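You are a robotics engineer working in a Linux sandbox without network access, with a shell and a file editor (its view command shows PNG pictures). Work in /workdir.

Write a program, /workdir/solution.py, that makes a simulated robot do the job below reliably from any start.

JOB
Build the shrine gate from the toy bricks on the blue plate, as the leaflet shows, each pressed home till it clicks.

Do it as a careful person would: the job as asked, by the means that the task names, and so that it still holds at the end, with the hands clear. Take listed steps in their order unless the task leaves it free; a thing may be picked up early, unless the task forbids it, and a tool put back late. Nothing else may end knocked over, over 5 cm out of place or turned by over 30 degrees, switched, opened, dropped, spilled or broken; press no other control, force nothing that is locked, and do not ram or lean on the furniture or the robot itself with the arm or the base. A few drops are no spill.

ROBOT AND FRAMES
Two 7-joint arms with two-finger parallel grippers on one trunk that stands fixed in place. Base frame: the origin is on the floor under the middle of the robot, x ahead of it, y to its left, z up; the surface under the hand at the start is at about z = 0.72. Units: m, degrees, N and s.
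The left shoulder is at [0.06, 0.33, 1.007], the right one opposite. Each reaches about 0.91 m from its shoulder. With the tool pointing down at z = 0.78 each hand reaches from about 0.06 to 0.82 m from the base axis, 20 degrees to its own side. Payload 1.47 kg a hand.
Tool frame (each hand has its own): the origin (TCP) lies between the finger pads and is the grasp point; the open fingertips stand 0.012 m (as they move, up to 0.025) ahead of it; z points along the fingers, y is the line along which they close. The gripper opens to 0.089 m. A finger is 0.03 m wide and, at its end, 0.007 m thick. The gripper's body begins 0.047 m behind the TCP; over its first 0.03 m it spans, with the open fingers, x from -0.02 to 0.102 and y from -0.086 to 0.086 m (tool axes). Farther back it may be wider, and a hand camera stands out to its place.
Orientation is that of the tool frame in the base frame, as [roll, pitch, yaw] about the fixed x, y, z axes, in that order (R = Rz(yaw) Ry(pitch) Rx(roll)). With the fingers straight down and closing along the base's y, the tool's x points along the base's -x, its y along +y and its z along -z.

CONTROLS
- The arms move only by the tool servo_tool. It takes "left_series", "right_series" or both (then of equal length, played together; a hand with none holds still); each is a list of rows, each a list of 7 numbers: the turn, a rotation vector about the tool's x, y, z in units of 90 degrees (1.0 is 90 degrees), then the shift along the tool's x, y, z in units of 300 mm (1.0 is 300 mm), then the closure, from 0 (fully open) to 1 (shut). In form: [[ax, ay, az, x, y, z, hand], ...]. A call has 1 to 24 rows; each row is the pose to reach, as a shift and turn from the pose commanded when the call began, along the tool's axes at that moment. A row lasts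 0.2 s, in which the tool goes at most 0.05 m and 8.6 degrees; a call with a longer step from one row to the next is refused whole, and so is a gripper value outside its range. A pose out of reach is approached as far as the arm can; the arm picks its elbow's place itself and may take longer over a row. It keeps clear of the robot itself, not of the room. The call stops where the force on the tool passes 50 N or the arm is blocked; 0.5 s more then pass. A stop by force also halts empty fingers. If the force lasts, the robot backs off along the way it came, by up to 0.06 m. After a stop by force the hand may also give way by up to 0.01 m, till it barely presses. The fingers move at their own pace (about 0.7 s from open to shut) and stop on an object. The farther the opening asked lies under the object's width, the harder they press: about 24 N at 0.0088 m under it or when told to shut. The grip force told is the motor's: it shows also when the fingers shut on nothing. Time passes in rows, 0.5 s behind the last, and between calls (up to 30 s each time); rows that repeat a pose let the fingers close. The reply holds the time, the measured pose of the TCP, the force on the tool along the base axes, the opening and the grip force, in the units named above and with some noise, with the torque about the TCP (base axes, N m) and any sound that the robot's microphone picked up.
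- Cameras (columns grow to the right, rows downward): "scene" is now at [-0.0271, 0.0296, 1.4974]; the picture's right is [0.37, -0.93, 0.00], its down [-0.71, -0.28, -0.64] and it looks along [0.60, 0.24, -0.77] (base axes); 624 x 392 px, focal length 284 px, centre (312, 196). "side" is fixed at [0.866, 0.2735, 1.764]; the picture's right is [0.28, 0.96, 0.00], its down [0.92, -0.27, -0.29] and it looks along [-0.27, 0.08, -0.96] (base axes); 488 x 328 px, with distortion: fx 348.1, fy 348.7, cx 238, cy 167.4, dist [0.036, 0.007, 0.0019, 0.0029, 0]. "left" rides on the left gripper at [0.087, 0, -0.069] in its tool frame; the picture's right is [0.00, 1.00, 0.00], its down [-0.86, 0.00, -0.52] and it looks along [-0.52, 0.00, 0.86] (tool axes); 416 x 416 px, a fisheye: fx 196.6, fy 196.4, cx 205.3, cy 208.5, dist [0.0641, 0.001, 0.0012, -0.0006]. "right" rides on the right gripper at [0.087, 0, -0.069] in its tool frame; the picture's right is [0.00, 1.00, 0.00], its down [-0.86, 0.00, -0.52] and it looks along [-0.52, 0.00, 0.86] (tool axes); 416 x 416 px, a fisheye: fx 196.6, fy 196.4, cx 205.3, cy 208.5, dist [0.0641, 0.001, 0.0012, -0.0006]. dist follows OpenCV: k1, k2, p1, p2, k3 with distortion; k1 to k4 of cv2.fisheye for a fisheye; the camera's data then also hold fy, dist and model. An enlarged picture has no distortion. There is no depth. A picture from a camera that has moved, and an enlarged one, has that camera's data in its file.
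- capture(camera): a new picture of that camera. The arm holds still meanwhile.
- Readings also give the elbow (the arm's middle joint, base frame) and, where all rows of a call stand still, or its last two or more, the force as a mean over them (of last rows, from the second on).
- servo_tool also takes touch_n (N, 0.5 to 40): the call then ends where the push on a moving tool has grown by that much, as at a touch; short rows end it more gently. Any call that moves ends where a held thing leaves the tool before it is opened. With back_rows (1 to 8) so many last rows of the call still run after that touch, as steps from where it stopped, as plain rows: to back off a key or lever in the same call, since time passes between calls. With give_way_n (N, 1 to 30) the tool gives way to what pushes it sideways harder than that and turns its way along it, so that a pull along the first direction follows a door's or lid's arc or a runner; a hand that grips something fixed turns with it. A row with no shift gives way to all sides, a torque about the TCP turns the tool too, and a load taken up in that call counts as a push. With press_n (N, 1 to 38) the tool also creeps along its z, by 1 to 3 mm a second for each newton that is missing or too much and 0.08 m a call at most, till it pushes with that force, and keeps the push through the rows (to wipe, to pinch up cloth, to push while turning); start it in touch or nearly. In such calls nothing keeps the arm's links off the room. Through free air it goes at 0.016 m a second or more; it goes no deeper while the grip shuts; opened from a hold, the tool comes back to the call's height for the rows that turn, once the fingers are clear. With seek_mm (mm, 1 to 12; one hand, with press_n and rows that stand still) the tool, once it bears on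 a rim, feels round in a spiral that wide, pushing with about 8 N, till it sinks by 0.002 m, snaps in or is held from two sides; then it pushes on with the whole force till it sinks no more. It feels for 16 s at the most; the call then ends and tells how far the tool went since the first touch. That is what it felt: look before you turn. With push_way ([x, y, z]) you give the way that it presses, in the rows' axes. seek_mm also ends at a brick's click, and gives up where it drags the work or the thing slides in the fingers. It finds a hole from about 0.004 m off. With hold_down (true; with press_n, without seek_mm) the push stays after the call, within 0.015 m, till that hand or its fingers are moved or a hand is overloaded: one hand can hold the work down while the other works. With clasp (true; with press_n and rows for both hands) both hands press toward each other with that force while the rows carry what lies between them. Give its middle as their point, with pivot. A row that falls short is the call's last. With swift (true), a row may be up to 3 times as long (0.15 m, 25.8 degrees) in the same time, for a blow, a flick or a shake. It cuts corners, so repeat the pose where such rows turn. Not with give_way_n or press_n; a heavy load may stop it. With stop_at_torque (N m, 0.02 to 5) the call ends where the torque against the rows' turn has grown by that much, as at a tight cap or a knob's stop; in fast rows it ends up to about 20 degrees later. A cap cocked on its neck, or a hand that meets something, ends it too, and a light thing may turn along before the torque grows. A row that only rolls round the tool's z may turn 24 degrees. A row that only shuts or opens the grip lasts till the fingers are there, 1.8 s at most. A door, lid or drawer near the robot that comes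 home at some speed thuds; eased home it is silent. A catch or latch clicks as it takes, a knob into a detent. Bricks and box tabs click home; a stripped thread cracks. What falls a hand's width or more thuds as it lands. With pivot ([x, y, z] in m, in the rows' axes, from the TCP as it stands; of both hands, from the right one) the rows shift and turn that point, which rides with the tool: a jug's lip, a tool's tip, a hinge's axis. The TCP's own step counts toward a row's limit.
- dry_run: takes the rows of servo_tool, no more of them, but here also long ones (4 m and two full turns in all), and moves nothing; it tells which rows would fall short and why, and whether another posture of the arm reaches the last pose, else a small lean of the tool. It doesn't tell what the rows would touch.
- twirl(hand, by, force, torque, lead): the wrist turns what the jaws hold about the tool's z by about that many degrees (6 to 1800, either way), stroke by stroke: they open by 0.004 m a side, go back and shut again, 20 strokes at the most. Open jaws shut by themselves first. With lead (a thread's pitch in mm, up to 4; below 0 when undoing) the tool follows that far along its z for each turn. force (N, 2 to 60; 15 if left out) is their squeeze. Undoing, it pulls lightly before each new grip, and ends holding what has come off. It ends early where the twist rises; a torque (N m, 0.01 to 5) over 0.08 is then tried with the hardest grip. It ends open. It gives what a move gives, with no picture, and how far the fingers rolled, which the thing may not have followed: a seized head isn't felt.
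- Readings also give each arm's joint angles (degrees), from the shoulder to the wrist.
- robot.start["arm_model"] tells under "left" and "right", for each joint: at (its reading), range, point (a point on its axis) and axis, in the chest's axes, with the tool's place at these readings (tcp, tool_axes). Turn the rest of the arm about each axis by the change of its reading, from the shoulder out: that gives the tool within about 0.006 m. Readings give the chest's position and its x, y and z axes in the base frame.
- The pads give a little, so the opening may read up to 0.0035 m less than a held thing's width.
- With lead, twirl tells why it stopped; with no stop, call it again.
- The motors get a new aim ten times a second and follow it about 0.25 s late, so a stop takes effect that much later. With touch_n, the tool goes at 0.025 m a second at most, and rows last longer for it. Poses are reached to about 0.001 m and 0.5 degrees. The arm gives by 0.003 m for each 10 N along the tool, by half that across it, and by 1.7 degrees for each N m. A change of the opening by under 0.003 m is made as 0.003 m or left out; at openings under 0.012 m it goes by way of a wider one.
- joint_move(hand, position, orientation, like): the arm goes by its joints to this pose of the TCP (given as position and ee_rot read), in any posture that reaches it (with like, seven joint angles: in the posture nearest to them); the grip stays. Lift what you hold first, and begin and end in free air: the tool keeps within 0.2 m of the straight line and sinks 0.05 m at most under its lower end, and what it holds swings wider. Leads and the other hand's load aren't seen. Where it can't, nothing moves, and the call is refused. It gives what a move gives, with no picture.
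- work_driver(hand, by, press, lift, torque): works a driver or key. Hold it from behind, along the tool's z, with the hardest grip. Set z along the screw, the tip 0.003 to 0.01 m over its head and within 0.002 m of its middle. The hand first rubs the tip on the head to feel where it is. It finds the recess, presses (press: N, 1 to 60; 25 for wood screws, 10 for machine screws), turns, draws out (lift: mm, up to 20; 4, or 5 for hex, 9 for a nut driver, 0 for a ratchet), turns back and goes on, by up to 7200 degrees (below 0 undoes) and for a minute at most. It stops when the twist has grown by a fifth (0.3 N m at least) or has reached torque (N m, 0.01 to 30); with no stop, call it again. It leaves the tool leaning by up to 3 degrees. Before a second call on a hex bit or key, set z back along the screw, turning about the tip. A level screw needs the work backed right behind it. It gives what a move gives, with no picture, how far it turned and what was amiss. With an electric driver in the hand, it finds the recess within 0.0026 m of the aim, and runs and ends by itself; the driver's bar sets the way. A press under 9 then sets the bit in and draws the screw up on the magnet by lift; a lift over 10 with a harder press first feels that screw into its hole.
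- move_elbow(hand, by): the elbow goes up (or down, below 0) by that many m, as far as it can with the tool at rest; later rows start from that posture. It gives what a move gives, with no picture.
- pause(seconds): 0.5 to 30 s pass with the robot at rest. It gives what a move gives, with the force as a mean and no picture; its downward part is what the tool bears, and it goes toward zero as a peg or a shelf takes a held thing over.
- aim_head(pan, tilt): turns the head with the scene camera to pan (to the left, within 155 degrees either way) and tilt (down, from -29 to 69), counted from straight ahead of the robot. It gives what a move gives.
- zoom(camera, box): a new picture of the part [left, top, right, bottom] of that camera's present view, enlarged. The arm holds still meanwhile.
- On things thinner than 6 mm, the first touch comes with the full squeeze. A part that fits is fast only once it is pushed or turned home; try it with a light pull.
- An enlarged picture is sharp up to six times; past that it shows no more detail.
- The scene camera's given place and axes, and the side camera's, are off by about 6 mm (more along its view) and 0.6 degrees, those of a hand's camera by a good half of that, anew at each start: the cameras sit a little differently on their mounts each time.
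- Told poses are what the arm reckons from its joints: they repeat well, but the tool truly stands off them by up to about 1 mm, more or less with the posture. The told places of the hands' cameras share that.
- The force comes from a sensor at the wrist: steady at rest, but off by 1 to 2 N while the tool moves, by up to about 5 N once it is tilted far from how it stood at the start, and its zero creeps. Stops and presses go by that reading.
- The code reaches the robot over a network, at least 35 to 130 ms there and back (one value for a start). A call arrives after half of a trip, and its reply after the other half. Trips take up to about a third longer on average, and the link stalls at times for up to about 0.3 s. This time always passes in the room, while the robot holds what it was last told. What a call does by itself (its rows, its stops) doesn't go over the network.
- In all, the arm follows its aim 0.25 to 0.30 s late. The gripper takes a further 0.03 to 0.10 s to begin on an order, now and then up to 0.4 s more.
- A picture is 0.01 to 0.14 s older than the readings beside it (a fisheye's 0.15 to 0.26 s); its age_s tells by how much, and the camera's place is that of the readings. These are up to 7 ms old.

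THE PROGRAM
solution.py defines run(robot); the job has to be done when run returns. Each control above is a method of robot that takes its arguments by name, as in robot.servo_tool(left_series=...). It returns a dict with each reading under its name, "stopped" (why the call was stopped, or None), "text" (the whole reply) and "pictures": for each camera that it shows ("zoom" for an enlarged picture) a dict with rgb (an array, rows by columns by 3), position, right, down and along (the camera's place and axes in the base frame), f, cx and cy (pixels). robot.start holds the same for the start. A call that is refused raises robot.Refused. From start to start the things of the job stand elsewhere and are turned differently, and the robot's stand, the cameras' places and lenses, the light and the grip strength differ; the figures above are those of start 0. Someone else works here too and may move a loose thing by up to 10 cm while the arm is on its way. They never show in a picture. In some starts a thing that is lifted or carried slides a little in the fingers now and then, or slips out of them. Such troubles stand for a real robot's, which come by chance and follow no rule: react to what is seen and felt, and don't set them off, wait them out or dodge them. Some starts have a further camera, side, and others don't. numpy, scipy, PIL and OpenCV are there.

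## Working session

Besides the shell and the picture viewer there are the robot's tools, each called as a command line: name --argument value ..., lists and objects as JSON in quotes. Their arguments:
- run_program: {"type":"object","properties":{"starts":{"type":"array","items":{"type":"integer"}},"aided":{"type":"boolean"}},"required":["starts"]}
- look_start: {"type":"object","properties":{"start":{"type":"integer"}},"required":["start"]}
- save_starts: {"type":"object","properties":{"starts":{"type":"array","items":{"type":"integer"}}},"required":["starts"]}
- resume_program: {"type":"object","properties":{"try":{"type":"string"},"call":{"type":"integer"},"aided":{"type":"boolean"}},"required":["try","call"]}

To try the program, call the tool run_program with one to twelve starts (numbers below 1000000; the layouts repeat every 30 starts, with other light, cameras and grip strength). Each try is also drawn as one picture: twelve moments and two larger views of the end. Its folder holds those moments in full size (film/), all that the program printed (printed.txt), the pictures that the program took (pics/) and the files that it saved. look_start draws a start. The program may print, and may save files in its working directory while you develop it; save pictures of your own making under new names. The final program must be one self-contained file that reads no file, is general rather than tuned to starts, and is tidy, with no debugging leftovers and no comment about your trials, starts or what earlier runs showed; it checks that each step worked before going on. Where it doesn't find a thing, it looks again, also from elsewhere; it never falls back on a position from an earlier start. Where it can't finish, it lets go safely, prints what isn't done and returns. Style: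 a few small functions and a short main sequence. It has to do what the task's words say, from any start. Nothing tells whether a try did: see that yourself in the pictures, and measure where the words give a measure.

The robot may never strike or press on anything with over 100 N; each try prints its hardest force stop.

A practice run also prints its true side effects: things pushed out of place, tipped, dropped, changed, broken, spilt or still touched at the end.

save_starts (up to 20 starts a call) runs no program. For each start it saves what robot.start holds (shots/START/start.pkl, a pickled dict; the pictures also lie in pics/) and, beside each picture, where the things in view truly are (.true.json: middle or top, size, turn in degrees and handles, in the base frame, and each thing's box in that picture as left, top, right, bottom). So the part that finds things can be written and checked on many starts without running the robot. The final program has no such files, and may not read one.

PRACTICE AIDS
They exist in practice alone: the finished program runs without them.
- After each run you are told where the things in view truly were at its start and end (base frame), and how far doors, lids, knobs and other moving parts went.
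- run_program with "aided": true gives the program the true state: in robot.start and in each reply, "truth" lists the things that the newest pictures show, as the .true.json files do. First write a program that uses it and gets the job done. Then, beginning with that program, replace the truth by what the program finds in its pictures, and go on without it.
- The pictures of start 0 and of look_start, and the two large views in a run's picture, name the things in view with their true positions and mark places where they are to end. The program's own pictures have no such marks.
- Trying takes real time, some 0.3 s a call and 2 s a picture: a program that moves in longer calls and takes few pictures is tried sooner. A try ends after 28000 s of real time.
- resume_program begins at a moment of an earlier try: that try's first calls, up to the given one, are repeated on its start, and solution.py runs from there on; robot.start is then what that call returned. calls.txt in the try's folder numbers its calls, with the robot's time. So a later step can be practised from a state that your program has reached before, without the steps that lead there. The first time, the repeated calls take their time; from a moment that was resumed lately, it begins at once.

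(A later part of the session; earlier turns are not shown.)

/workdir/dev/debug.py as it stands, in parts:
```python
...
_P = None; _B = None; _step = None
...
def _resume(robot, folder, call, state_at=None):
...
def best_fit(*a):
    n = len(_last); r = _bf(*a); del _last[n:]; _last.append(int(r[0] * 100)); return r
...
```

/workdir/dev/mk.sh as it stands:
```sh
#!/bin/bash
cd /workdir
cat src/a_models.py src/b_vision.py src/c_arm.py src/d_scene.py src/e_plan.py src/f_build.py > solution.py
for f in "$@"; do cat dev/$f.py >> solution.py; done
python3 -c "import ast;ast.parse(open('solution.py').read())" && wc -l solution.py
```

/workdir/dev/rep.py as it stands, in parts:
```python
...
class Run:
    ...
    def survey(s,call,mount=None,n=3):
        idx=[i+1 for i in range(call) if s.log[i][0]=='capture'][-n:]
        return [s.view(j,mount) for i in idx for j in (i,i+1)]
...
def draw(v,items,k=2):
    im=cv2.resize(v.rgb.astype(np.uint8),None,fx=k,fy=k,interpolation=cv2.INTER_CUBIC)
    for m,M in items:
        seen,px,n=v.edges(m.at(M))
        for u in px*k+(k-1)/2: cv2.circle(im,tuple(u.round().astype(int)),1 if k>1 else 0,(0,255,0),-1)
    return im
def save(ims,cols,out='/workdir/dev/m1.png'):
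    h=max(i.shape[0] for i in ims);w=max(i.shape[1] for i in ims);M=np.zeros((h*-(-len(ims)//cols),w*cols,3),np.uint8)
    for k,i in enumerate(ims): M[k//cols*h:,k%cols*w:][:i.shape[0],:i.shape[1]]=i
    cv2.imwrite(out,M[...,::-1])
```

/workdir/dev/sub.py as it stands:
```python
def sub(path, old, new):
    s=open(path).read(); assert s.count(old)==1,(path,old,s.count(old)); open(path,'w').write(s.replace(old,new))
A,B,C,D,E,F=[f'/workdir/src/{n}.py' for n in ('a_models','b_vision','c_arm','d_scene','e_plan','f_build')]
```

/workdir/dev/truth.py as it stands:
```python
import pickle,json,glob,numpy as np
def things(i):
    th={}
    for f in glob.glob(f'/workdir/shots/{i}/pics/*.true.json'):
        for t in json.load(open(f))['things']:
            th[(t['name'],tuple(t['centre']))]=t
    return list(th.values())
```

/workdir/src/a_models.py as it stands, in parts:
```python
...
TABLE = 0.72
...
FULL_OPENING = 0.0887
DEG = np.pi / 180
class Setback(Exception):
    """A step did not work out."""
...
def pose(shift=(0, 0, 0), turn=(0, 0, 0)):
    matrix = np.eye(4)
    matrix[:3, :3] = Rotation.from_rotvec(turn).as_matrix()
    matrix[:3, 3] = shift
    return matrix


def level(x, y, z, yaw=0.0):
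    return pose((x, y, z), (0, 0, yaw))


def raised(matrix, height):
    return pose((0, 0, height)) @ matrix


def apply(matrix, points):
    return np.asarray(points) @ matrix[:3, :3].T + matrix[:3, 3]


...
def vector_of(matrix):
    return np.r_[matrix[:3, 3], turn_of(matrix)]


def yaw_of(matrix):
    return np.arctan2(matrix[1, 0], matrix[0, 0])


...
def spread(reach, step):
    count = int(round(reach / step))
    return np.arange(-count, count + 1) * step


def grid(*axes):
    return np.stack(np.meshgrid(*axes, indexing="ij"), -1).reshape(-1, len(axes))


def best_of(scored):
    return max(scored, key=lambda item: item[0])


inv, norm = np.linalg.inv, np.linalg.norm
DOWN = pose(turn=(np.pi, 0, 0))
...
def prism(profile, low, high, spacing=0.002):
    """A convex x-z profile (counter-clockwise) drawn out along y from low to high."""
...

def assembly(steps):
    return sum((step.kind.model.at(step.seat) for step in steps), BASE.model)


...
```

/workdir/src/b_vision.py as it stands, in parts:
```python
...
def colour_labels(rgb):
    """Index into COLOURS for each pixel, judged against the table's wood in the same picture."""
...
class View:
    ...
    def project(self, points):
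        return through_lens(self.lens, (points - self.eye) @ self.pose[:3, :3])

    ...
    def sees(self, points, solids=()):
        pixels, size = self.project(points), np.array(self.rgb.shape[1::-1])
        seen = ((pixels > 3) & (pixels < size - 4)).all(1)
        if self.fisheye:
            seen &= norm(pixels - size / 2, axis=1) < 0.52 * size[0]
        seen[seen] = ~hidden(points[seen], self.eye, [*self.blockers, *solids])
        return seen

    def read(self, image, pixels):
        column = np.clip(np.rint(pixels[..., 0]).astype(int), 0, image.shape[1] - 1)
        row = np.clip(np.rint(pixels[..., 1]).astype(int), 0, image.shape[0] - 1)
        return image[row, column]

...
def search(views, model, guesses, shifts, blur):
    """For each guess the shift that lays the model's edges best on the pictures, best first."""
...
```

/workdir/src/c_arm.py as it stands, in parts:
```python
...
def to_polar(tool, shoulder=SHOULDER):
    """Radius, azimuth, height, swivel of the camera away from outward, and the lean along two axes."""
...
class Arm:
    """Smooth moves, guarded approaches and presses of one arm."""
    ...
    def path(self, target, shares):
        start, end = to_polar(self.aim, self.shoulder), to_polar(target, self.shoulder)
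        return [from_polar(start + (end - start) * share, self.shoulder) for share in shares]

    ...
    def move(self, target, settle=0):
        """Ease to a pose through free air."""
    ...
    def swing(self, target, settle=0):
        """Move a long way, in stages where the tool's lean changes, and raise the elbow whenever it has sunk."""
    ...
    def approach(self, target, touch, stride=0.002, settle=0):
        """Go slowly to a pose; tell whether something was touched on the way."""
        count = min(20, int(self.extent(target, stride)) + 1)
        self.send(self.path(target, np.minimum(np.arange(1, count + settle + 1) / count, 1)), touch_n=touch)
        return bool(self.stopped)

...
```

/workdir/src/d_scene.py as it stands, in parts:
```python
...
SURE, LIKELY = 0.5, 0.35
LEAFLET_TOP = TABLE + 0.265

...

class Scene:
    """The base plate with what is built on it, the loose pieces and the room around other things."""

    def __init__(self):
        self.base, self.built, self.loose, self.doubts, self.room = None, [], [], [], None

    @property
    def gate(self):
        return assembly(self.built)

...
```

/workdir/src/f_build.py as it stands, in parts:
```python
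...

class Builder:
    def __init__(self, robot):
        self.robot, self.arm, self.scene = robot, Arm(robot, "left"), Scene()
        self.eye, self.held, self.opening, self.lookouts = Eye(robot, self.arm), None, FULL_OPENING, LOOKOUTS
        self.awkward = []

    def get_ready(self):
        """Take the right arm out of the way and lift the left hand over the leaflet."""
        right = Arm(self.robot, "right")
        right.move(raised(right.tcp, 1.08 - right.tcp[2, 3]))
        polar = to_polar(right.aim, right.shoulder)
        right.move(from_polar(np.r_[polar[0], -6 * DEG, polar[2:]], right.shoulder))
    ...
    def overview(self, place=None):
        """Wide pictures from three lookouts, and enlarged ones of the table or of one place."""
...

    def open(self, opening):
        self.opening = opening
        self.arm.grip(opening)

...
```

View /workdir/dev/m1.png

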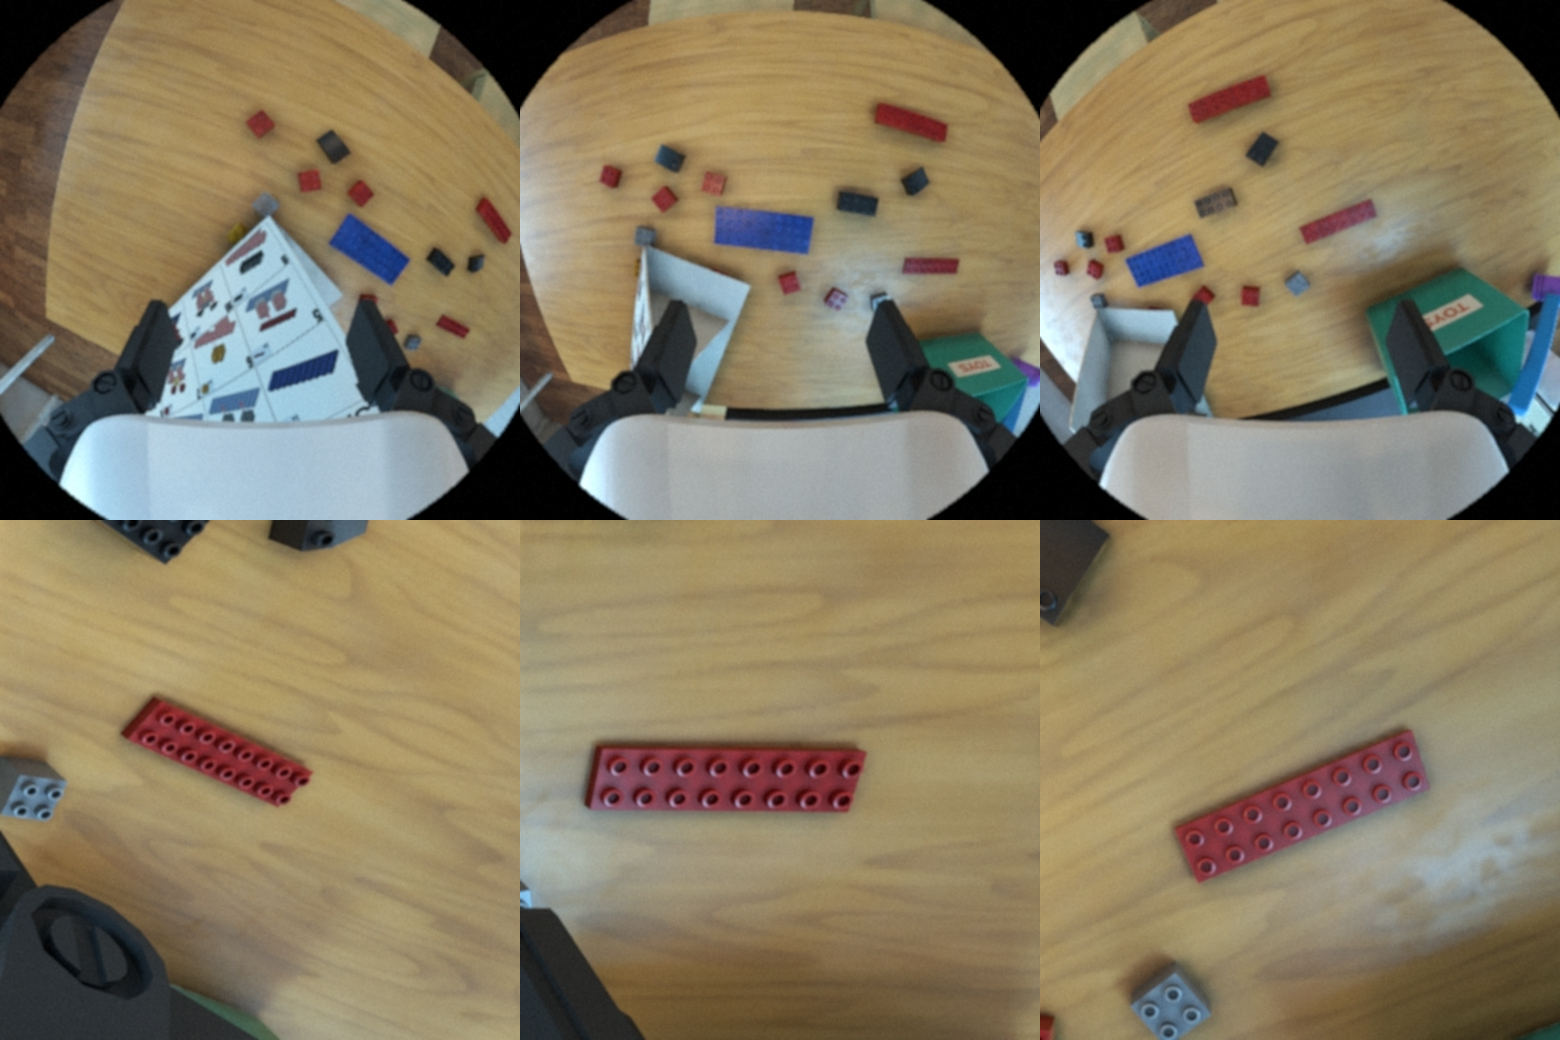

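```bash
cd /workdir; cat dev/rep.py; cat dev/t31.py
```

```text
import sys;sys.path.insert(0,'/workdir/dev')
from t3 import *
U=np.array([1e3]*3+[1/DEG]*3)
KINDS=[BASE,*LOOSE_KINDS]
pal=np.array([(200,170,110),(0,0,255),(255,0,0),(255,255,0),(0,0,0),(130,130,130),(255,255,255)],np.uint8)
T=lambda r:pose(r['left_position'],Rotation.from_euler('xyz',r['left_ee_rot'],degrees=True).as_rotvec())
class Run:
    def __init__(s,name):
        d=pickle.load(open(f'/workdir/runs/{name}/log.pkl','rb'));s.start,s.log=d[:2];s.states=d[2] if len(d)>2 else None
    def reading(s,call): return [r for _,_,r in s.log[:call] if 'left_position' in r][-1]
    def view(s,call,mount=None):
        r=s.reading(call);mount=s.states[-1]['mount'] if mount is None else mount
        return View(list(s.log[call-1][2]['pictures'].values())[0],mount,(GRIPPER_BODY+fingers(r['left_gripper_width'])).at(T(r)).solids)
    def survey(s,call,mount=None,n=3):
        idx=[i+1 for i in range(call) if s.log[i][0]=='capture'][-n:]
        return [s.view(j,mount) for i in idx for j in (i,i+1)]
    def scene(s,call):
        st=s.states[call-1];sc=Scene();sc.base,sc.built,sc.room=st['base'],LEAFLET[:st['built']],st['room']
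        sc.loose=[Piece(KINDS[k],p) for k,p in st['loose']];sc.held=st['held'] and Piece(KINDS[st['held'][0]],st['held'][1]);return sc
def cmap(vs): return pal[np.vectorize(COLOURS.index)(colour_map(vs))][::-1,::-1]
def draw(v,items,k=2):
    im=cv2.resize(v.rgb.astype(np.uint8),None,fx=k,fy=k,interpolation=cv2.INTER_CUBIC)
    for m,M in items:
        seen,px,n=v.edges(m.at(M))
        for u in px*k+(k-1)/2: cv2.circle(im,tuple(u.round().astype(int)),1 if k>1 else 0,(0,255,0),-1)
    return im
def save(ims,cols,out='/workdir/dev/m1.png'):
    h=max(i.shape[0] for i in ims);w=max(i.shape[1] for i in ims);M=np.zeros((h*-(-len(ims)//cols),w*cols,3),np.uint8)
    for k,i in enumerate(ims): M[k//cols*h:,k%cols*w:][:i.shape[0],:i.shape[1]]=i
    cv2.imwrite(out,M[...,::-1])
"""offline smoke test: survey and sight on logged pictures"""
from rep import *
import functools
exec(open('src/f_build.py').read())
R=Run(sys.argv[1]);b=Builder.__new__(Builder)
class O: pass
b.arm,b.eye=O(),O();b.arm.width=.03;n=0
for i,(nm,k,r) in enumerate(R.log):
    st=R.states[i]
    if nm=='zoom' and st['held'] and R.log[i+1][0]!='zoom':
        two=R.log[i-1][0]=='zoom';sc=b.scene=R.scene(i+1);b.held=sc.held;step=LEAFLET[st['built']]
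        vs=[R.view(i),R.view(i+1)][not two:] if two else [R.view(i+1)];it=iter(vs);b.eye.look_at=lambda *a:next(it);b.arm.tcp=T(R.reading(i+1))
        h,bs=b.held.pose.copy(),sc.base.copy();t=time.time()
        b.sight(step,[sc.gate]*len(vs),*((.002,) if two else (.008,.008)));nx=R.scene(i+2)
        print(i,st['built'],two,'held',vector_of(b.held.pose@inv(nx.held.pose))[:3]*1e3,'base',vector_of(inv(nx.base)@sc.base)*U,round(time.time()-t,1));n+=1
        if n>int(sys.argv[2]): break
b.scene=Scene();b.overview=None;t=time.time();b.survey(R.survey(40));print(len(b.scene.loose),len(b.awkward),time.time()-t)
```

```bash
cd /workdir; head -12 dev/t3.py; cat > dev/t35.py <<'E'
"""leaflet pose from the wide overview pictures"""
from rep import *
import glob,os
TENT = prism([(-0.04, 0), (0.153, 0), (0, 0.265)], -0.21, 0.21, 0.01)
def fit_leaflet(views):
    axes = np.arange(-0.2, 1.0, 0.01), np.arange(-0.2, 1.2, 0.01), np.arange(0.01, 0.265, 0.03)
    points = grid(*axes) + (0, 0, TABLE)
    votes = np.zeros(len(points))
    for view in views:
        seen = view.sees(points)
        votes[seen] += np.array([-W, 0, 0, 0, 0, 1, 1])[view.read(colour_labels(view.rgb), view.project(points[seen]))]
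    votes = votes.reshape([len(axis) for axis in axes]).transpose(2, 0, 1)
    offsets, found = spread(0.27, 0.01), []
    near = grid(axes[2], offsets, offsets)[:, (1, 2, 0)]
    for yaw in spread(90 * DEG, 3 * DEG):
        inside = (apply(level(0, 0, 0, -yaw), near) @ TENT.solids[0][:, :3].T + TENT.solids[0][:, 3] < 0).all(1)
        cover = sum(cv2.filter2D(layer, -1, 1.0 * mask) for layer, mask in zip(votes, inside.reshape(-1, len(offsets), len(offsets)))) / inside.sum()
        found.append((cover.max(), level(*grid(*axes[:2])[cover.argmax()], TABLE, yaw)))
    return best_of(found)
def truth(R):
    for r in [R.start]+[r for _,_,r in R.log[:40]]:
        for o in r.get('truth') or []:
            if o['name']=='leaflet':
                return level(*o['centre'][:2],TABLE,(o['yaw']-90)*DEG)@pose(turn=(o['tilt']*-DEG,0,0))@level(-0.0565,0,0) if not o['tilt'] else level(*o['centre'],(o['yaw']-90)*DEG)@pose(turn=(o['tilt']*-DEG,0,0))@level(-0.0565,0,-.1325)
if __name__=='__main__':
  W=float(sys.argv[1])
  for d in sorted(sum([glob.glob('/workdir/runs/'+a) for a in sys.argv[2:]],[])):
    R=Run(os.path.basename(d));vs=R.survey(20)[::2];t=time.time();s,M=fit_leaflet(vs);Tr=truth(R)
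    print(os.path.basename(d),round(s,2),M[:2,3].round(3),round(yaw_of(M)/DEG),None if Tr is None else ((inv(M)@Tr@pose((0,0,.265)))[:2,3].round(3),round(yaw_of(inv(M)@Tr)/DEG)),round(time.time()-t,1))
    if '135' in d: save([draw(v,[(TENT,M)],1) for v in vs]+[draw(v,[(TENT,Tr)],1) for v in vs],3)
E
python3 dev/t35.py 3 '030_*' 025_start105
```

```text
import sys,pickle,time;sys.path.insert(0,'dev')
exec(''.join(open(f'src/{f}.py').read() for f in ('a_models','b_vision','c_arm','d_scene','e_plan')))
from truth import things
np.set_printoptions(precision=2,suppress=True,linewidth=170)
def mk(l,mount=np.eye(4),w=0.0887):
    M=np.eye(4);M[:3,:3]=l[4];M[:3,3]=l[3]
    return View(l[1],mount,(GRIPPER_BODY+fingers(w)).at(M).solids)
NAMES={'grey two':GREY,'red two-by-two':RED,'yellow':YELLOW,'building plate':TIE,'eight brick':LINTEL,'four':RIDGE,'slop':SLOPE}
def compare(loose,T):
    out=[];used=set()
    for t in T:
        k=[v for n,v in NAMES.items() if n in t['name']]
025_start105 1.24 [0.36 0.49] 69 (array([-0.  ,  0.02]), -1) 4.3
030_start120 1.06 [0.33 0.58] 0 (array([-0.01, -0.01]), 1) 4.3
030_start121 1.72 [0.29 0.4 ] 45 (array([0.04, 0.03]), -29) 4.5
030_start125 0.86 [0.27 0.42] 9 (array([-0.02,  0.02]), -5) 4.4
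030_start126 0.5 [0.28 0.58] 6 (array([-0.02,  0.01]), -4) 4.4
030_start127 1.58 [0.28 0.36] 48 (array([0.09, 0.01]), -47) 4.3
030_start128 1.09 [0.28 0.46] 45 (array([0.05, 0.02]), -33) 4.3
030_start129 0.98 [0.3  0.45] 0 (array([-0.02,  0.03]), -11) 4.2
030_start130 0.87 [0.3  0.57] 3 (array([-0.01, -0.  ]), -1) 4.2
030_start131 1.74 [0.27 0.4 ] 51 (array([0.07, 0.  ]), -40) 4.2
030_start132 1.78 [0.24 0.36] 15 (array([0.03, 0.02]), -18) 4.3
030_start133 0.91 [0.25 0.46] 63 (array([0.11, 0.01]), -56) 4.2
030_start135 1.04 [0.37 0.49] 75 (array([-0.  ,  0.03]), -7) 4.2
```

```bash
cd /workdir; python3 - <<'E'
s=open('dev/t35.py').read()
s=s.replace("    return best_of(found)\n","""    guesses = [guess @ pose(turn=(tilt, 0, 0)) for _, guess in found for tilt in TILTS]
    starts = search(views, TENT, guesses, grid(spread(0.04, 0.005), spread(0.04, 0.005), ZS), BLUR)[:8]
    return best_fit(views, TENT, starts, (0.02, 0.02, 0.02, 5 * DEG, 2 * DEG, 10 * DEG))
TILTS, ZS, BLUR = eval(os.environ.get('P', '(0,),(0,),0.004'))
""")
open('dev/t35.py','w').write(s)
E
python3 dev/t35.py 3 '030_*' 025_start105
```

```text
025_start105 0.5 [ 0.23 -0.16] -2 (array([0.1 , 0.66]), 70) 5.4
030_start120 0.81 [0.32 0.57] 1 (array([-0.,  0.]), 0) 5.4
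030_start121 0.77 [0.3  0.45] 16 (array([ 0., -0.]), 0) 5.5
030_start125 0.87 [0.25 0.43] 4 (array([ 0., -0.]), 0) 5.4
030_start126 0.91 [0.26 0.59] 2 (array([0., 0.]), 0) 5.2
030_start127 0.82 [0.33 0.43] 1 (array([0., 0.]), 0) 5.5
030_start128 0.83 [0.3  0.51] 12 (array([-0., -0.]), 0) 5.5
030_start129 0.88 [0.28 0.48] -11 (array([-0.,  0.]), 0) 5.4
030_start130 0.85 [0.29 0.57] 2 (array([-0.,  0.]), 0) 5.8
030_start131 0.86 [0.31 0.46] 11 (array([ 0., -0.]), 0) 5.5
030_start132 0.73 [0.27 0.39] -3 (array([-0.,  0.]), 0) 5.8
030_start133 0.75 [0.29 0.56] 7 (array([-0.,  0.]), 0) 5.7
030_start135 0.51 [0.34 0.5 ] 68 (array([0., 0.]), 0) 5.6
```

View /workdir/dev/m1.png

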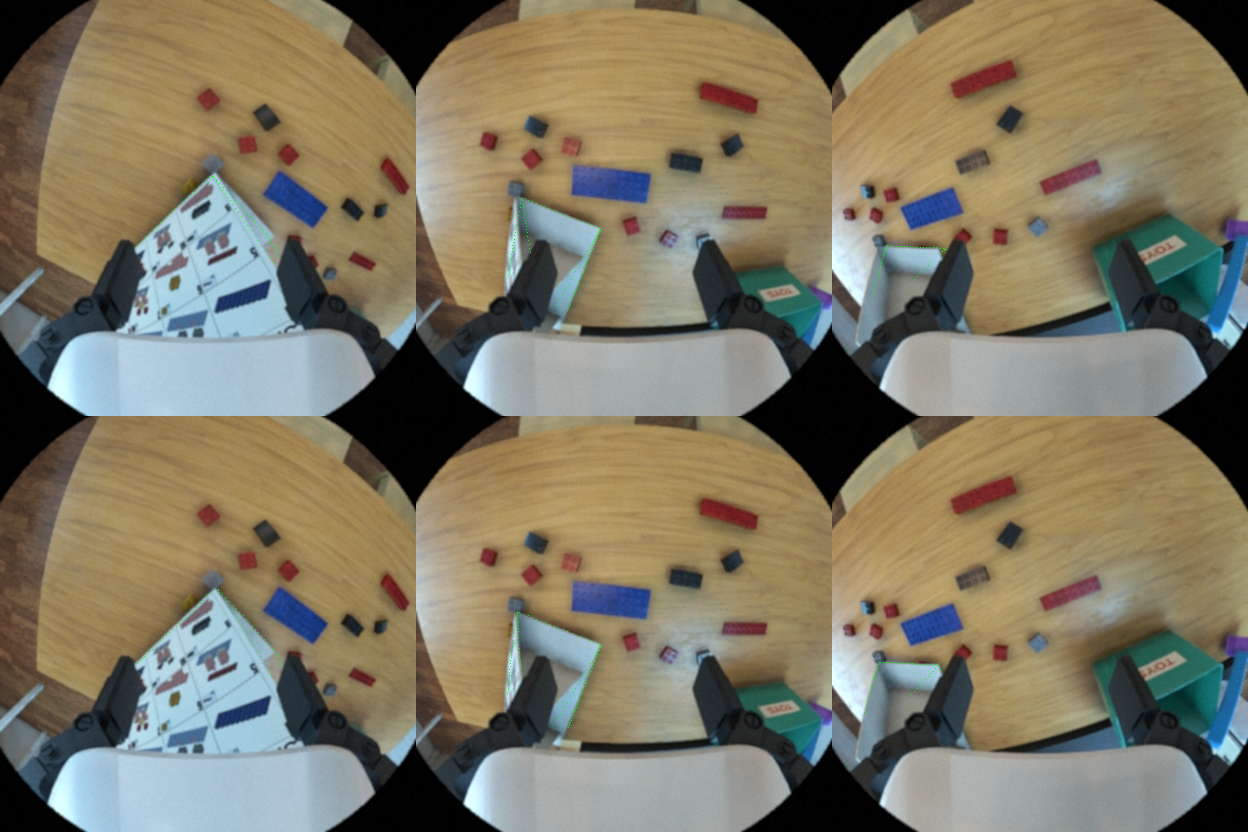

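```bash
cd /workdir; python3 - <<'E'
s=open('dev/t35.py').read()
s=s.replace("guesses = [guess @ pose(turn=(tilt, 0, 0)) for _, guess in found for tilt in TILTS]","guesses = [guess @ pose((0, 0, 0.21 * abs(tilt)), (tilt, 0, 0)) for score, guess in found for tilt in spread(4 * DEG, 4 * DEG) if score > K * best_of(found)[0]]")
s=s.replace("TILTS, ZS, BLUR = eval(os.environ.get('P', '(0,),(0,),0.004'))","K, ZS, BLUR = eval(os.environ.get('P', '0.0,(0,),0.004'))")
s=s.replace("np.arange(-0.2, 1.0, 0.01), np.arange(-0.2, 1.2, 0.01)","np.arange(0.15, 0.9, 0.01), np.arange(0, 0.9, 0.01)")
s=s.replace("[:2,3].round(3),round(yaw_of(inv","[:3,3]*1e3-(0,0,265),round(yaw_of(inv")
open('dev/t35.py','w').write(s)
E
python3 dev/t35.py 3 '030_*' '025_*' '*_start15'  2>&1 | grep -v Error | cut -c1-120
```

```text
017_start15 0.77 [0.36 0.49] 68 (array([-1.69,  0.12,  0.52]), 0) 5.8
025_start104 0.91 [0.26 0.52] -2 (array([-0.  , -1.09, -2.84]), 0) 5.9
025_start105 0.77 [0.36 0.49] 68 (array([-3.18, -0.51, -0.46]), 0) 5.7
025_start106 0.89 [0.28 0.5 ] -4 (array([ 1.07, -0.35, -4.55]), 1) 6.0
025_start107 0.84 [0.35 0.57] 0 (array([-0.25, -0.09, -4.45]), 1) 6.4
025_start108 0.88 [0.28 0.47] -6 (array([ 0.42,  0.75, -3.73]), 0) 5.9
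025_start109 0.84 [0.3  0.53] -16 (array([-1.76, -0.94, -5.83]), 0) 6.1
025_start110 0.86 [0.27 0.52] -2 (array([-1.53,  0.51, -4.64]), 0) 6.3
025_start111 0.86 [0.25 0.4 ] -2 (array([ 0.89, -1.43, -2.46]), 0) 6.7
025_start112 0.81 [0.33 0.39] 2 (array([ 1.21,  0.52, -3.69]), 0) 6.5
025_start114 0.8 [0.33 0.36] 8 (array([ 6.76, -0.41, -0.44]), 0) 6.3
Traceback (most recent call last):
  File "/workdir/dev/t35.py", line 31, in <module>
    R=Run(os.path.basename(d));vs=R.survey(20)[::2];t=time.time();s,M=fit_leaflet(vs);Tr=truth(R)
  File "/workdir/dev/rep.py", line 9, in __init__
    d=pickle.load(open(f'/workdir/runs/{name}/log.pkl','rb'));s.start,s.log=d[:2];s.states=d[2] if len(d)>2 else None
                  ~~~~^^^^^^^^^^^^^^^^^^^^^^^^^^^^^^^^^^^^^^
```

```bash
cd /workdir; cat > dev/t36.py <<'E'
"""leaflet pose from edges alone"""
from t35 import *
def fit_leaflet(views):
    guesses = [level(x, y, TABLE + 0.21 * abs(tilt), yaw) @ pose(turn=(tilt, 0, 0)) for x, y, yaw, tilt
               in grid((0.25, 0.35, 0.45), (0.35, 0.45, 0.55, 0.65), spread(90 * DEG, YS * DEG), spread(4 * DEG, 4 * DEG))]
    starts = search(views, TENT, guesses, grid(spread(0.05, 0.01), spread(0.05, 0.01), [0]), BLUR)[:N]
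    return best_fit(views, TENT, starts, (0.02, 0.02, 0.02, 5 * DEG, 2 * DEG, 10 * DEG))
YS,BLUR,N=eval(sys.argv[1])
for d in sorted(sum([glob.glob('/workdir/runs/'+a) for a in sys.argv[2:]],[])):
    R=Run(os.path.basename(d));vs=R.survey(20)[::2];t=time.time();s,M=fit_leaflet(vs);Tr=truth(R)
    print(os.path.basename(d),round(s,2),M[:2,3].round(3),round(yaw_of(M)/DEG),None if Tr is None else (((inv(M)@Tr@pose((0,0,.265)))[:3,3]*1e3-(0,0,265)).round(),round(yaw_of(inv(M)@Tr)/DEG)),round(time.time()-t,1))
E
python3 dev/t36.py 4,0.005,20 '030_*' 025_start105 017_start15 2>&1 | cut -c1-120
```

```text
017_start15 0.77 [0.36 0.49] 68 (array([-2.,  0.,  1.]), 0) 15.6
025_start105 0.77 [0.36 0.49] 68 (array([-3., -1., -0.]), 0) 15.4
030_start120 0.76 [0.32 0.58] 0 (array([ 1.,  0., -1.]), 1) 15.5
030_start121 0.76 [0.3  0.45] 16 (array([ 1.,  0., -4.]), 0) 15.6
030_start125 0.87 [0.25 0.43] 4 (array([ 1., -1., -5.]), 0) 14.5
030_start126 0.91 [0.26 0.59] 2 (array([ 0.,  0., -5.]), 0) 14.0
030_start127 0.82 [0.33 0.43] 1 (array([ 0.,  1., -4.]), 0) 16.0
030_start128 0.83 [0.3  0.51] 12 (array([-0., -1., -4.]), 0) 17.1
030_start129 0.88 [0.28 0.48] -11 (array([-1.,  1., -4.]), 0) 15.0
030_start130 0.85 [0.29 0.57] 2 (array([-2.,  1., -5.]), 0) 15.2
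030_start131 0.86 [0.31 0.46] 11 (array([ 2., -1., -4.]), 0) 16.4
030_start132 0.72 [0.26 0.39] -3 (array([ 9., -2.,  7.]), 0) 16.7
030_start133 0.83 [0.29 0.56] 7 (array([-2.,  1., -5.]), 0) 16.1
030_start135 0.73 [0.36 0.49] 68 (array([-2., -0.,  1.]), 0) 15.3
```

```bash
cd /workdir; cp -r src dev/src_v5; python3 - <<'E'
import sys; sys.path.insert(0,'dev')
from sub import *
sub(A,'''def assembly(steps):''','''LEAFLET_HEIGHT = 0.265
LEAFLET_CARD = prism([(-0.04, 0), (0.153, 0), (0, LEAFLET_HEIGHT)], -0.21, 0.21, 0.01)


def assembly(steps):''')
sub(D,"LEAFLET_TOP = TABLE + 0.265","LEAFLET_TOP = TABLE + LEAFLET_HEIGHT")
sub(D,'''class Scene:
''','''def find_leaflet(views):
    """The pose of the leaflet's folded card, which may be propped up at one end by what lies under it."""
    guesses = [level(x, y, TABLE + 0.21 * abs(tilt), yaw) @ pose(turn=(tilt, 0, 0)) for x, y, yaw, tilt in
               grid(0.35 + spread(0.1, 0.1), 0.5 + spread(0.2, 0.1), spread(88 * DEG, 4 * DEG), spread(4 * DEG, 4 * DEG))]
    starts = search(views, LEAFLET_CARD, guesses, grid(spread(0.05, 0.01), spread(0.05, 0.01), [0]), 0.005)[:20]
    score, fit = best_fit(views, LEAFLET_CARD, starts, (0.02, 0.02, 0.02, 5 * DEG, 2 * DEG, 10 * DEG))
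    if score < SURE + 0.1:
        raise Setback("the leaflet is not in sight")
    return fit


class Scene:
''')
sub(F,'''

class Builder:
''','''ASIDE = level(0.26, 0.58, TABLE)


class Builder:
''')
sub(F,"        self.awkward = []\n","        self.awkward, self.leaflet_home = [], None\n")
sub(F,'''    def open(self, opening):
''','''    def carry_leaflet(self, end):
        """Take the leaflet by its top fold and stand it at that pose, unless it is there already."""
        arm, start = self.arm, find_leaflet(self.overview()[::2])
        if self.leaflet_home is None:
            self.leaflet_home = level(*start[:2, 3], TABLE, yaw_of(start))
        if norm(start[:3, 3] - end[:3, 3]) < 0.02 and abs(yaw_of(inv(start) @ end)) < 10 * DEG:
            return
        fold = pose((0, 0, LEAFLET_HEIGHT), (0, -11 * DEG, 0))
        grip = min((fold @ level(0, 0, -0.02, yaw) @ DOWN for yaw in (-np.pi / 2, np.pi / 2)),
                   key=lambda grip: abs(to_polar(start @ grip)[3]) + abs(to_polar(end @ grip)[3]))
        arm.move(raised(arm.aim, 1.1 - arm.aim[2, 3]))
        arm.swing(start @ grip @ pose((0, 0, -0.08)))
        arm.approach(start @ grip, touch=3, stride=0.004)
        try:
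            arm.grip(0)
            arm.move(raised(arm.aim, 0.04))
            arm.move(raised(end @ grip, 0.05))
            arm.approach(raised(end @ grip, -0.01), touch=3, stride=0.003)
        finally:
            self.open(FULL_OPENING)
            arm.move(arm.aim @ pose((0, 0, -0.08)))

    def open(self, opening):
''')
E
cat > dev/x_leaf.py <<'E'

def _run(robot):
    b = _resume(robot, 'runs/030_start135', 20)
    s0 = Arm.note
    def note(s, r):
        s0(s, r); print(_P.n, _P.log[-1][0][:6], (to_polar(s.tcp) * _PU).round(), s.force, s.width, r['left_moment'], s.stopped, r.get('heard') or '')
    Arm.note = note
    f0 = find_leaflet
    def fl(v):
        M = f0(v); print('leaflet', vector_of(M) * _U, [(o['centre'], o['yaw'], o['tilt']) for o in _P.truth if o['name'] == 'leaflet']); return M
    globals()['find_leaflet'] = fl
    b.carry_leaflet(ASIDE)
    b.carry_leaflet(b.leaflet_home)
    fl(b.overview()[::2])
E
dev/mk.sh debug x_leaf; sed -n 18,22p runs/030_start135/calls.txt
```

```text
1487 solution.py
18 39.4 s servo_tool
19 43.6 s servo_tool
20 43.7 s zoom
21 65.6 s servo_tool
22 69.4 s servo_tool
```

resume_program --try "runs/030_start135" --call 20 --aided true

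```text
start 135: the program crashed; ended at 115 s after 29 calls; force stops 0; side effects: gate leaflet is still touched; picture: runs/033_start135/film.png
truly, at the start (base frame, m): blue base plate middle [0.625, 0.356, 0.725], turned 83.0 degrees; grey two-by-two brick middle [0.619, 0.565, 0.732], turned -108.0 degrees; grey two-by-two brick middle [0.492, 0.139, 0.732], turned -75.0 degrees; red two-by-two brick middle [0.729, 0.624, 0.732], turned -118.0 degrees; red two-by-two brick middle [0.534, 0.311, 0.732], turned -72.0 degrees; red two-by-two brick middle [0.501, 0.226, 0.732], turned -120.0 degrees; red two-by-eight building plate middle [0.563, 0.034, 0.725], turned -91.0 degrees; yellow two-by-two brick middle [0.556, 0.581, 0.732], turned -108.0 degrees; red two-by-two brick middle [0.702, 0.433, 0.732], turned -109.0 degrees; red two-by-two brick middle [0.682, 0.519, 0.732], turned 126.0 degrees; red two-by-eight brick middle [0.814, 0.113, 0.732], turned 83.0 degrees; black two-by-four brick middle [0.673, 0.204, 0.732], turned -97.0 degrees; black two-by-three sloped brick middle [0.717, 0.099, 0.732], turned -58.0 degrees; black two-by-three sloped brick middle [0.749, 0.508, 0.732], turned 61.0 degrees; leaflet middle [0.37, 0.546, 0.866], turned 158.0 degrees; toy box middle [0.29, -0.062, 0.809], turned 90.0 degrees
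truly, at the end (base frame, m): blue base plate middle [0.625, 0.356, 0.725], turned 83.0 degrees; grey two-by-two brick middle [0.619, 0.565, 0.732], turned -108.0 degrees; grey two-by-two brick middle [0.492, 0.139, 0.732], turned -75.0 degrees; red two-by-two brick middle [0.497, 0.382, 0.732], turned -110.0 degrees; red two-by-two brick middle [0.729, 0.624, 0.732], turned -118.0 degrees; red two-by-two brick middle [0.534, 0.311, 0.732], turned -72.0 degrees; red two-by-two brick middle [0.501, 0.226, 0.732], turned -120.0 degrees; red two-by-eight building plate middle [0.563, 0.034, 0.725], turned -91.0 degrees; yellow two-by-two brick middle [0.556, 0.581, 0.732], turned -108.0 degrees; red two-by-two brick middle [0.702, 0.433, 0.732], turned -109.0 degrees; red two-by-two brick middle [0.682, 0.519, 0.732], turned 126.0 degrees; red two-by-eight brick middle [0.814, 0.113, 0.732], turned 83.0 degrees; black two-by-four brick middle [0.673, 0.204, 0.732], turned -97.0 degrees; black two-by-three sloped brick middle [0.717, 0.099, 0.732], turned -58.0 degrees; black two-by-three sloped brick middle [0.749, 0.508, 0.732], turned 61.0 degrees; letter block middle [0.32, -0.01, 0.741], turned 165.0 degrees
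 0.0, -0.2] 0.0887 [0.0, 0.0, 0.0] None
25 servo_ [ 580.    0. 1030.    0.    0.  -12.] [0.2, 0.3, -0.2] 0.0887 [-0.06, 0.02, -0.02] None
28 servo_ [ 580.  -24. 1030.    0.    0.  -12.] [0.2, 0.3, -0.1] 0.0887 [-0.06, 0.01, -0.01] None
leaflet [360.07 491.84 727.63  -3.07  -3.08  67.93] []
31 servo_ [ 580.  -24. 1100.   -0.    0.  -12.] [0.1, 0.3, -0.4] 0.0887 [-0.05, -0.01, -0.02] None
32 servo_ [ 448.    3. 1076.   64.    2.  -12.] [0.1, 0.0, -0.1] 0.0887 [0.0, 0.01, -0.01] None
33 servo_ [ 314.   30. 1050.  129.    4.  -12.] [0.1, 0.0, -0.3] 0.0887 [0.0, 0.0, -0.02] None
34 servo_ [330.  31. 973. 128.   4. -12.] [0.2, 0.2, -0.1] 0.0887 [-0.02, 0.01, -0.02] None
35 servo_ [332.  31. 976. 127.   5. -13.] [1.2, 1.2, 4.6] 0.0137 [0.87, -0.23, -0.14] None
36 servo_ [ 331.   31. 1012.  128.    4.  -12.] [0.1, 0.0, -3.1] 0.0029 [0.02, 0.0, -0.01] None
37 servo_ [ 323.   51. 1015.   40.   -9.   -7.] [0.3, 0.3, -2.9] 0.0029 [-0.07, 0.03, -0.02] None
38 servo_ [ 323.   51. 1002.   39.   -9.   -7.] [0.3, 0.2, -2.9] 0.0029 [-0.05, 0.02, -0.01] stopped in row 7
39 servo_ [ 323.   51. 1001.   39.   -9.   -7.] [-0.5, 0.3, -0.6] 0.0887 [-0.05, -0.03, 0.0] None
40 servo_ [ 313.   53. 1080.   37.   -9.   -7.] [0.2, 0.3, -0.2] 0.0887 [-0.05, 0.01, -0.03] None
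41 servo_ [ 580.   24. 1030.    0.    0.  -12.] [0.1, 0.3, -0.1] 0.0887 [-0.04, 0.01, -0.02] None
44 servo_ [ 580.   -0. 1030.   -0.    0.  -12.] [0.1, 0.4, -0.1] 0.0887 [-0.07, 0.01, -0.02] None
47 servo_ [ 580.  -24. 1030.    0.    0.  -12.] [0.3, 0.3, -0.1] 0.0887 [-0.05, 0.02, -0.02] None
Traceback (most recent call last):
  File "solution.py", line 1470, in run
    try: _run(_P)
         ~~~~^^^^
  File "solution.py", line 1486, in _run
    b.carry_leaflet(b.leaflet_home)
    ~~~~~~~~~~~~~~~^^^^^^^^^^^^^^^^
  File "solution.py", line 1131, in carry_leaflet
    arm, start = self.arm, find_leaflet(self.overview()[::2])
                           ~~~~~~~~~~~~^^^^^^^^^^^^^^^^^^^^^^
  File "solution.py", line 1483, in fl
    M = f0(v); print('leaflet', vector_of(M) * _U, [(o['centre'], o['yaw'], o['tilt']) for o in _P.truth if o['name'] == 'leaflet']); return M
  File "solution.py", line 749, in find_leaflet
    raise Setback("the leaflet is not in sight")
<run_path>.Setback: the leaflet is not in sight
```

View /workdir/runs/033_start135/film.png

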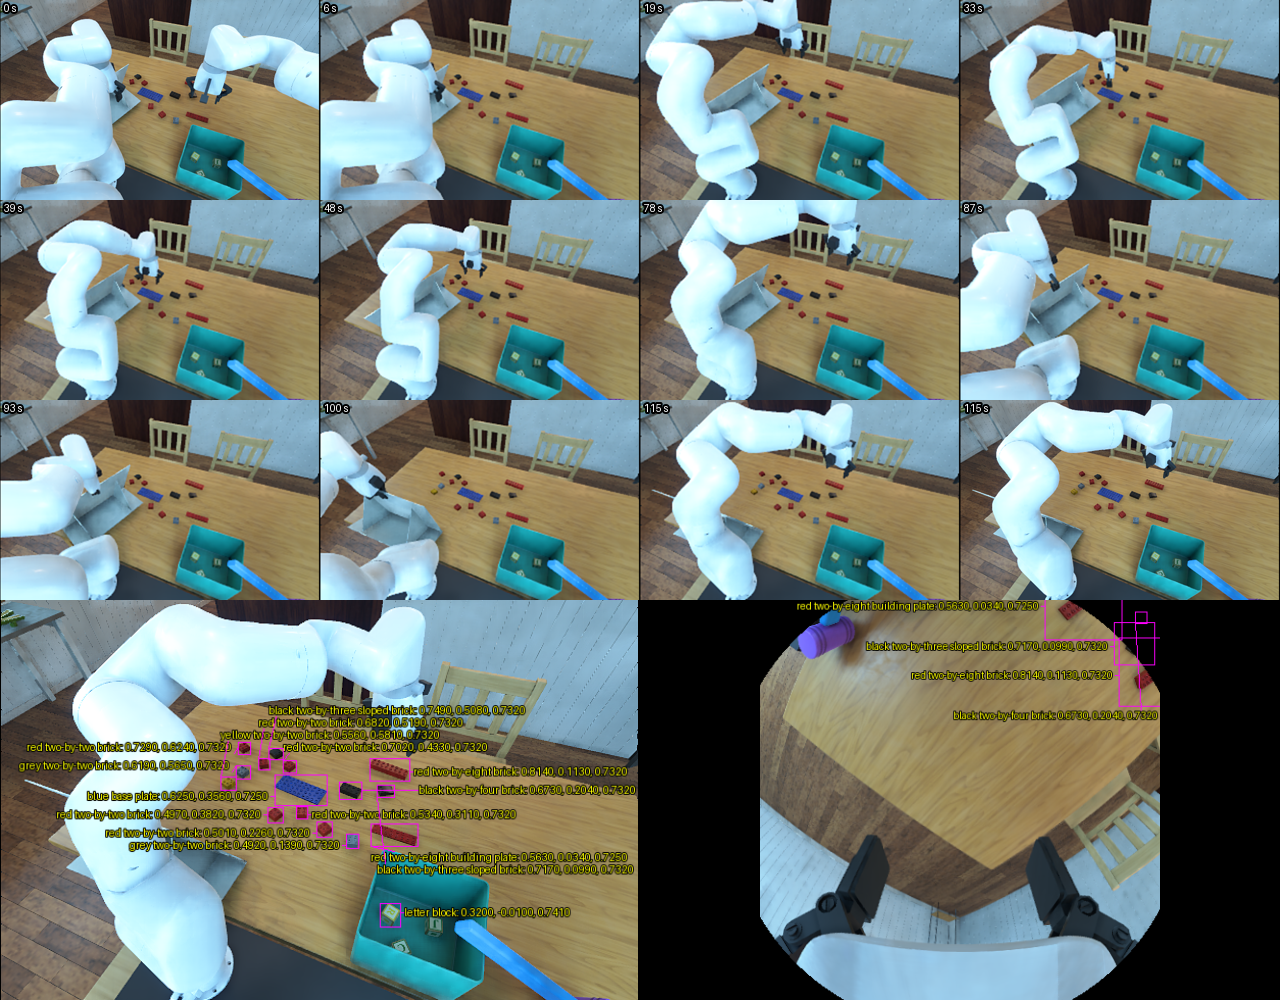

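```bash
cd /workdir; ls runs/033_start135/film; python3 - <<'E'
from PIL import Image
import glob
f=sorted(glob.glob('runs/033_start135/film/*'))
im=Image.new('RGB',(1500,1000))
for i,k in enumerate((3,6,7,8,9,10)):
    a=Image.open(f[k]).convert('RGB');w,h=a.size
    im.paste(a.crop((0,int(h*.2),int(w*.5),int(h*.2+w*.5))).resize((500,500),Image.LANCZOS),(i%3*500,i//3*500))
im.save('dev/m1.png')
E
```

```text
00_0s.png
01_6s.png
02_19s.png
03_33s.png
04_39s.png
05_48s.png
06_78s.png
07_87s.png
08_93s.png
09_100s.png
10_115s.png
11_115s.png
```

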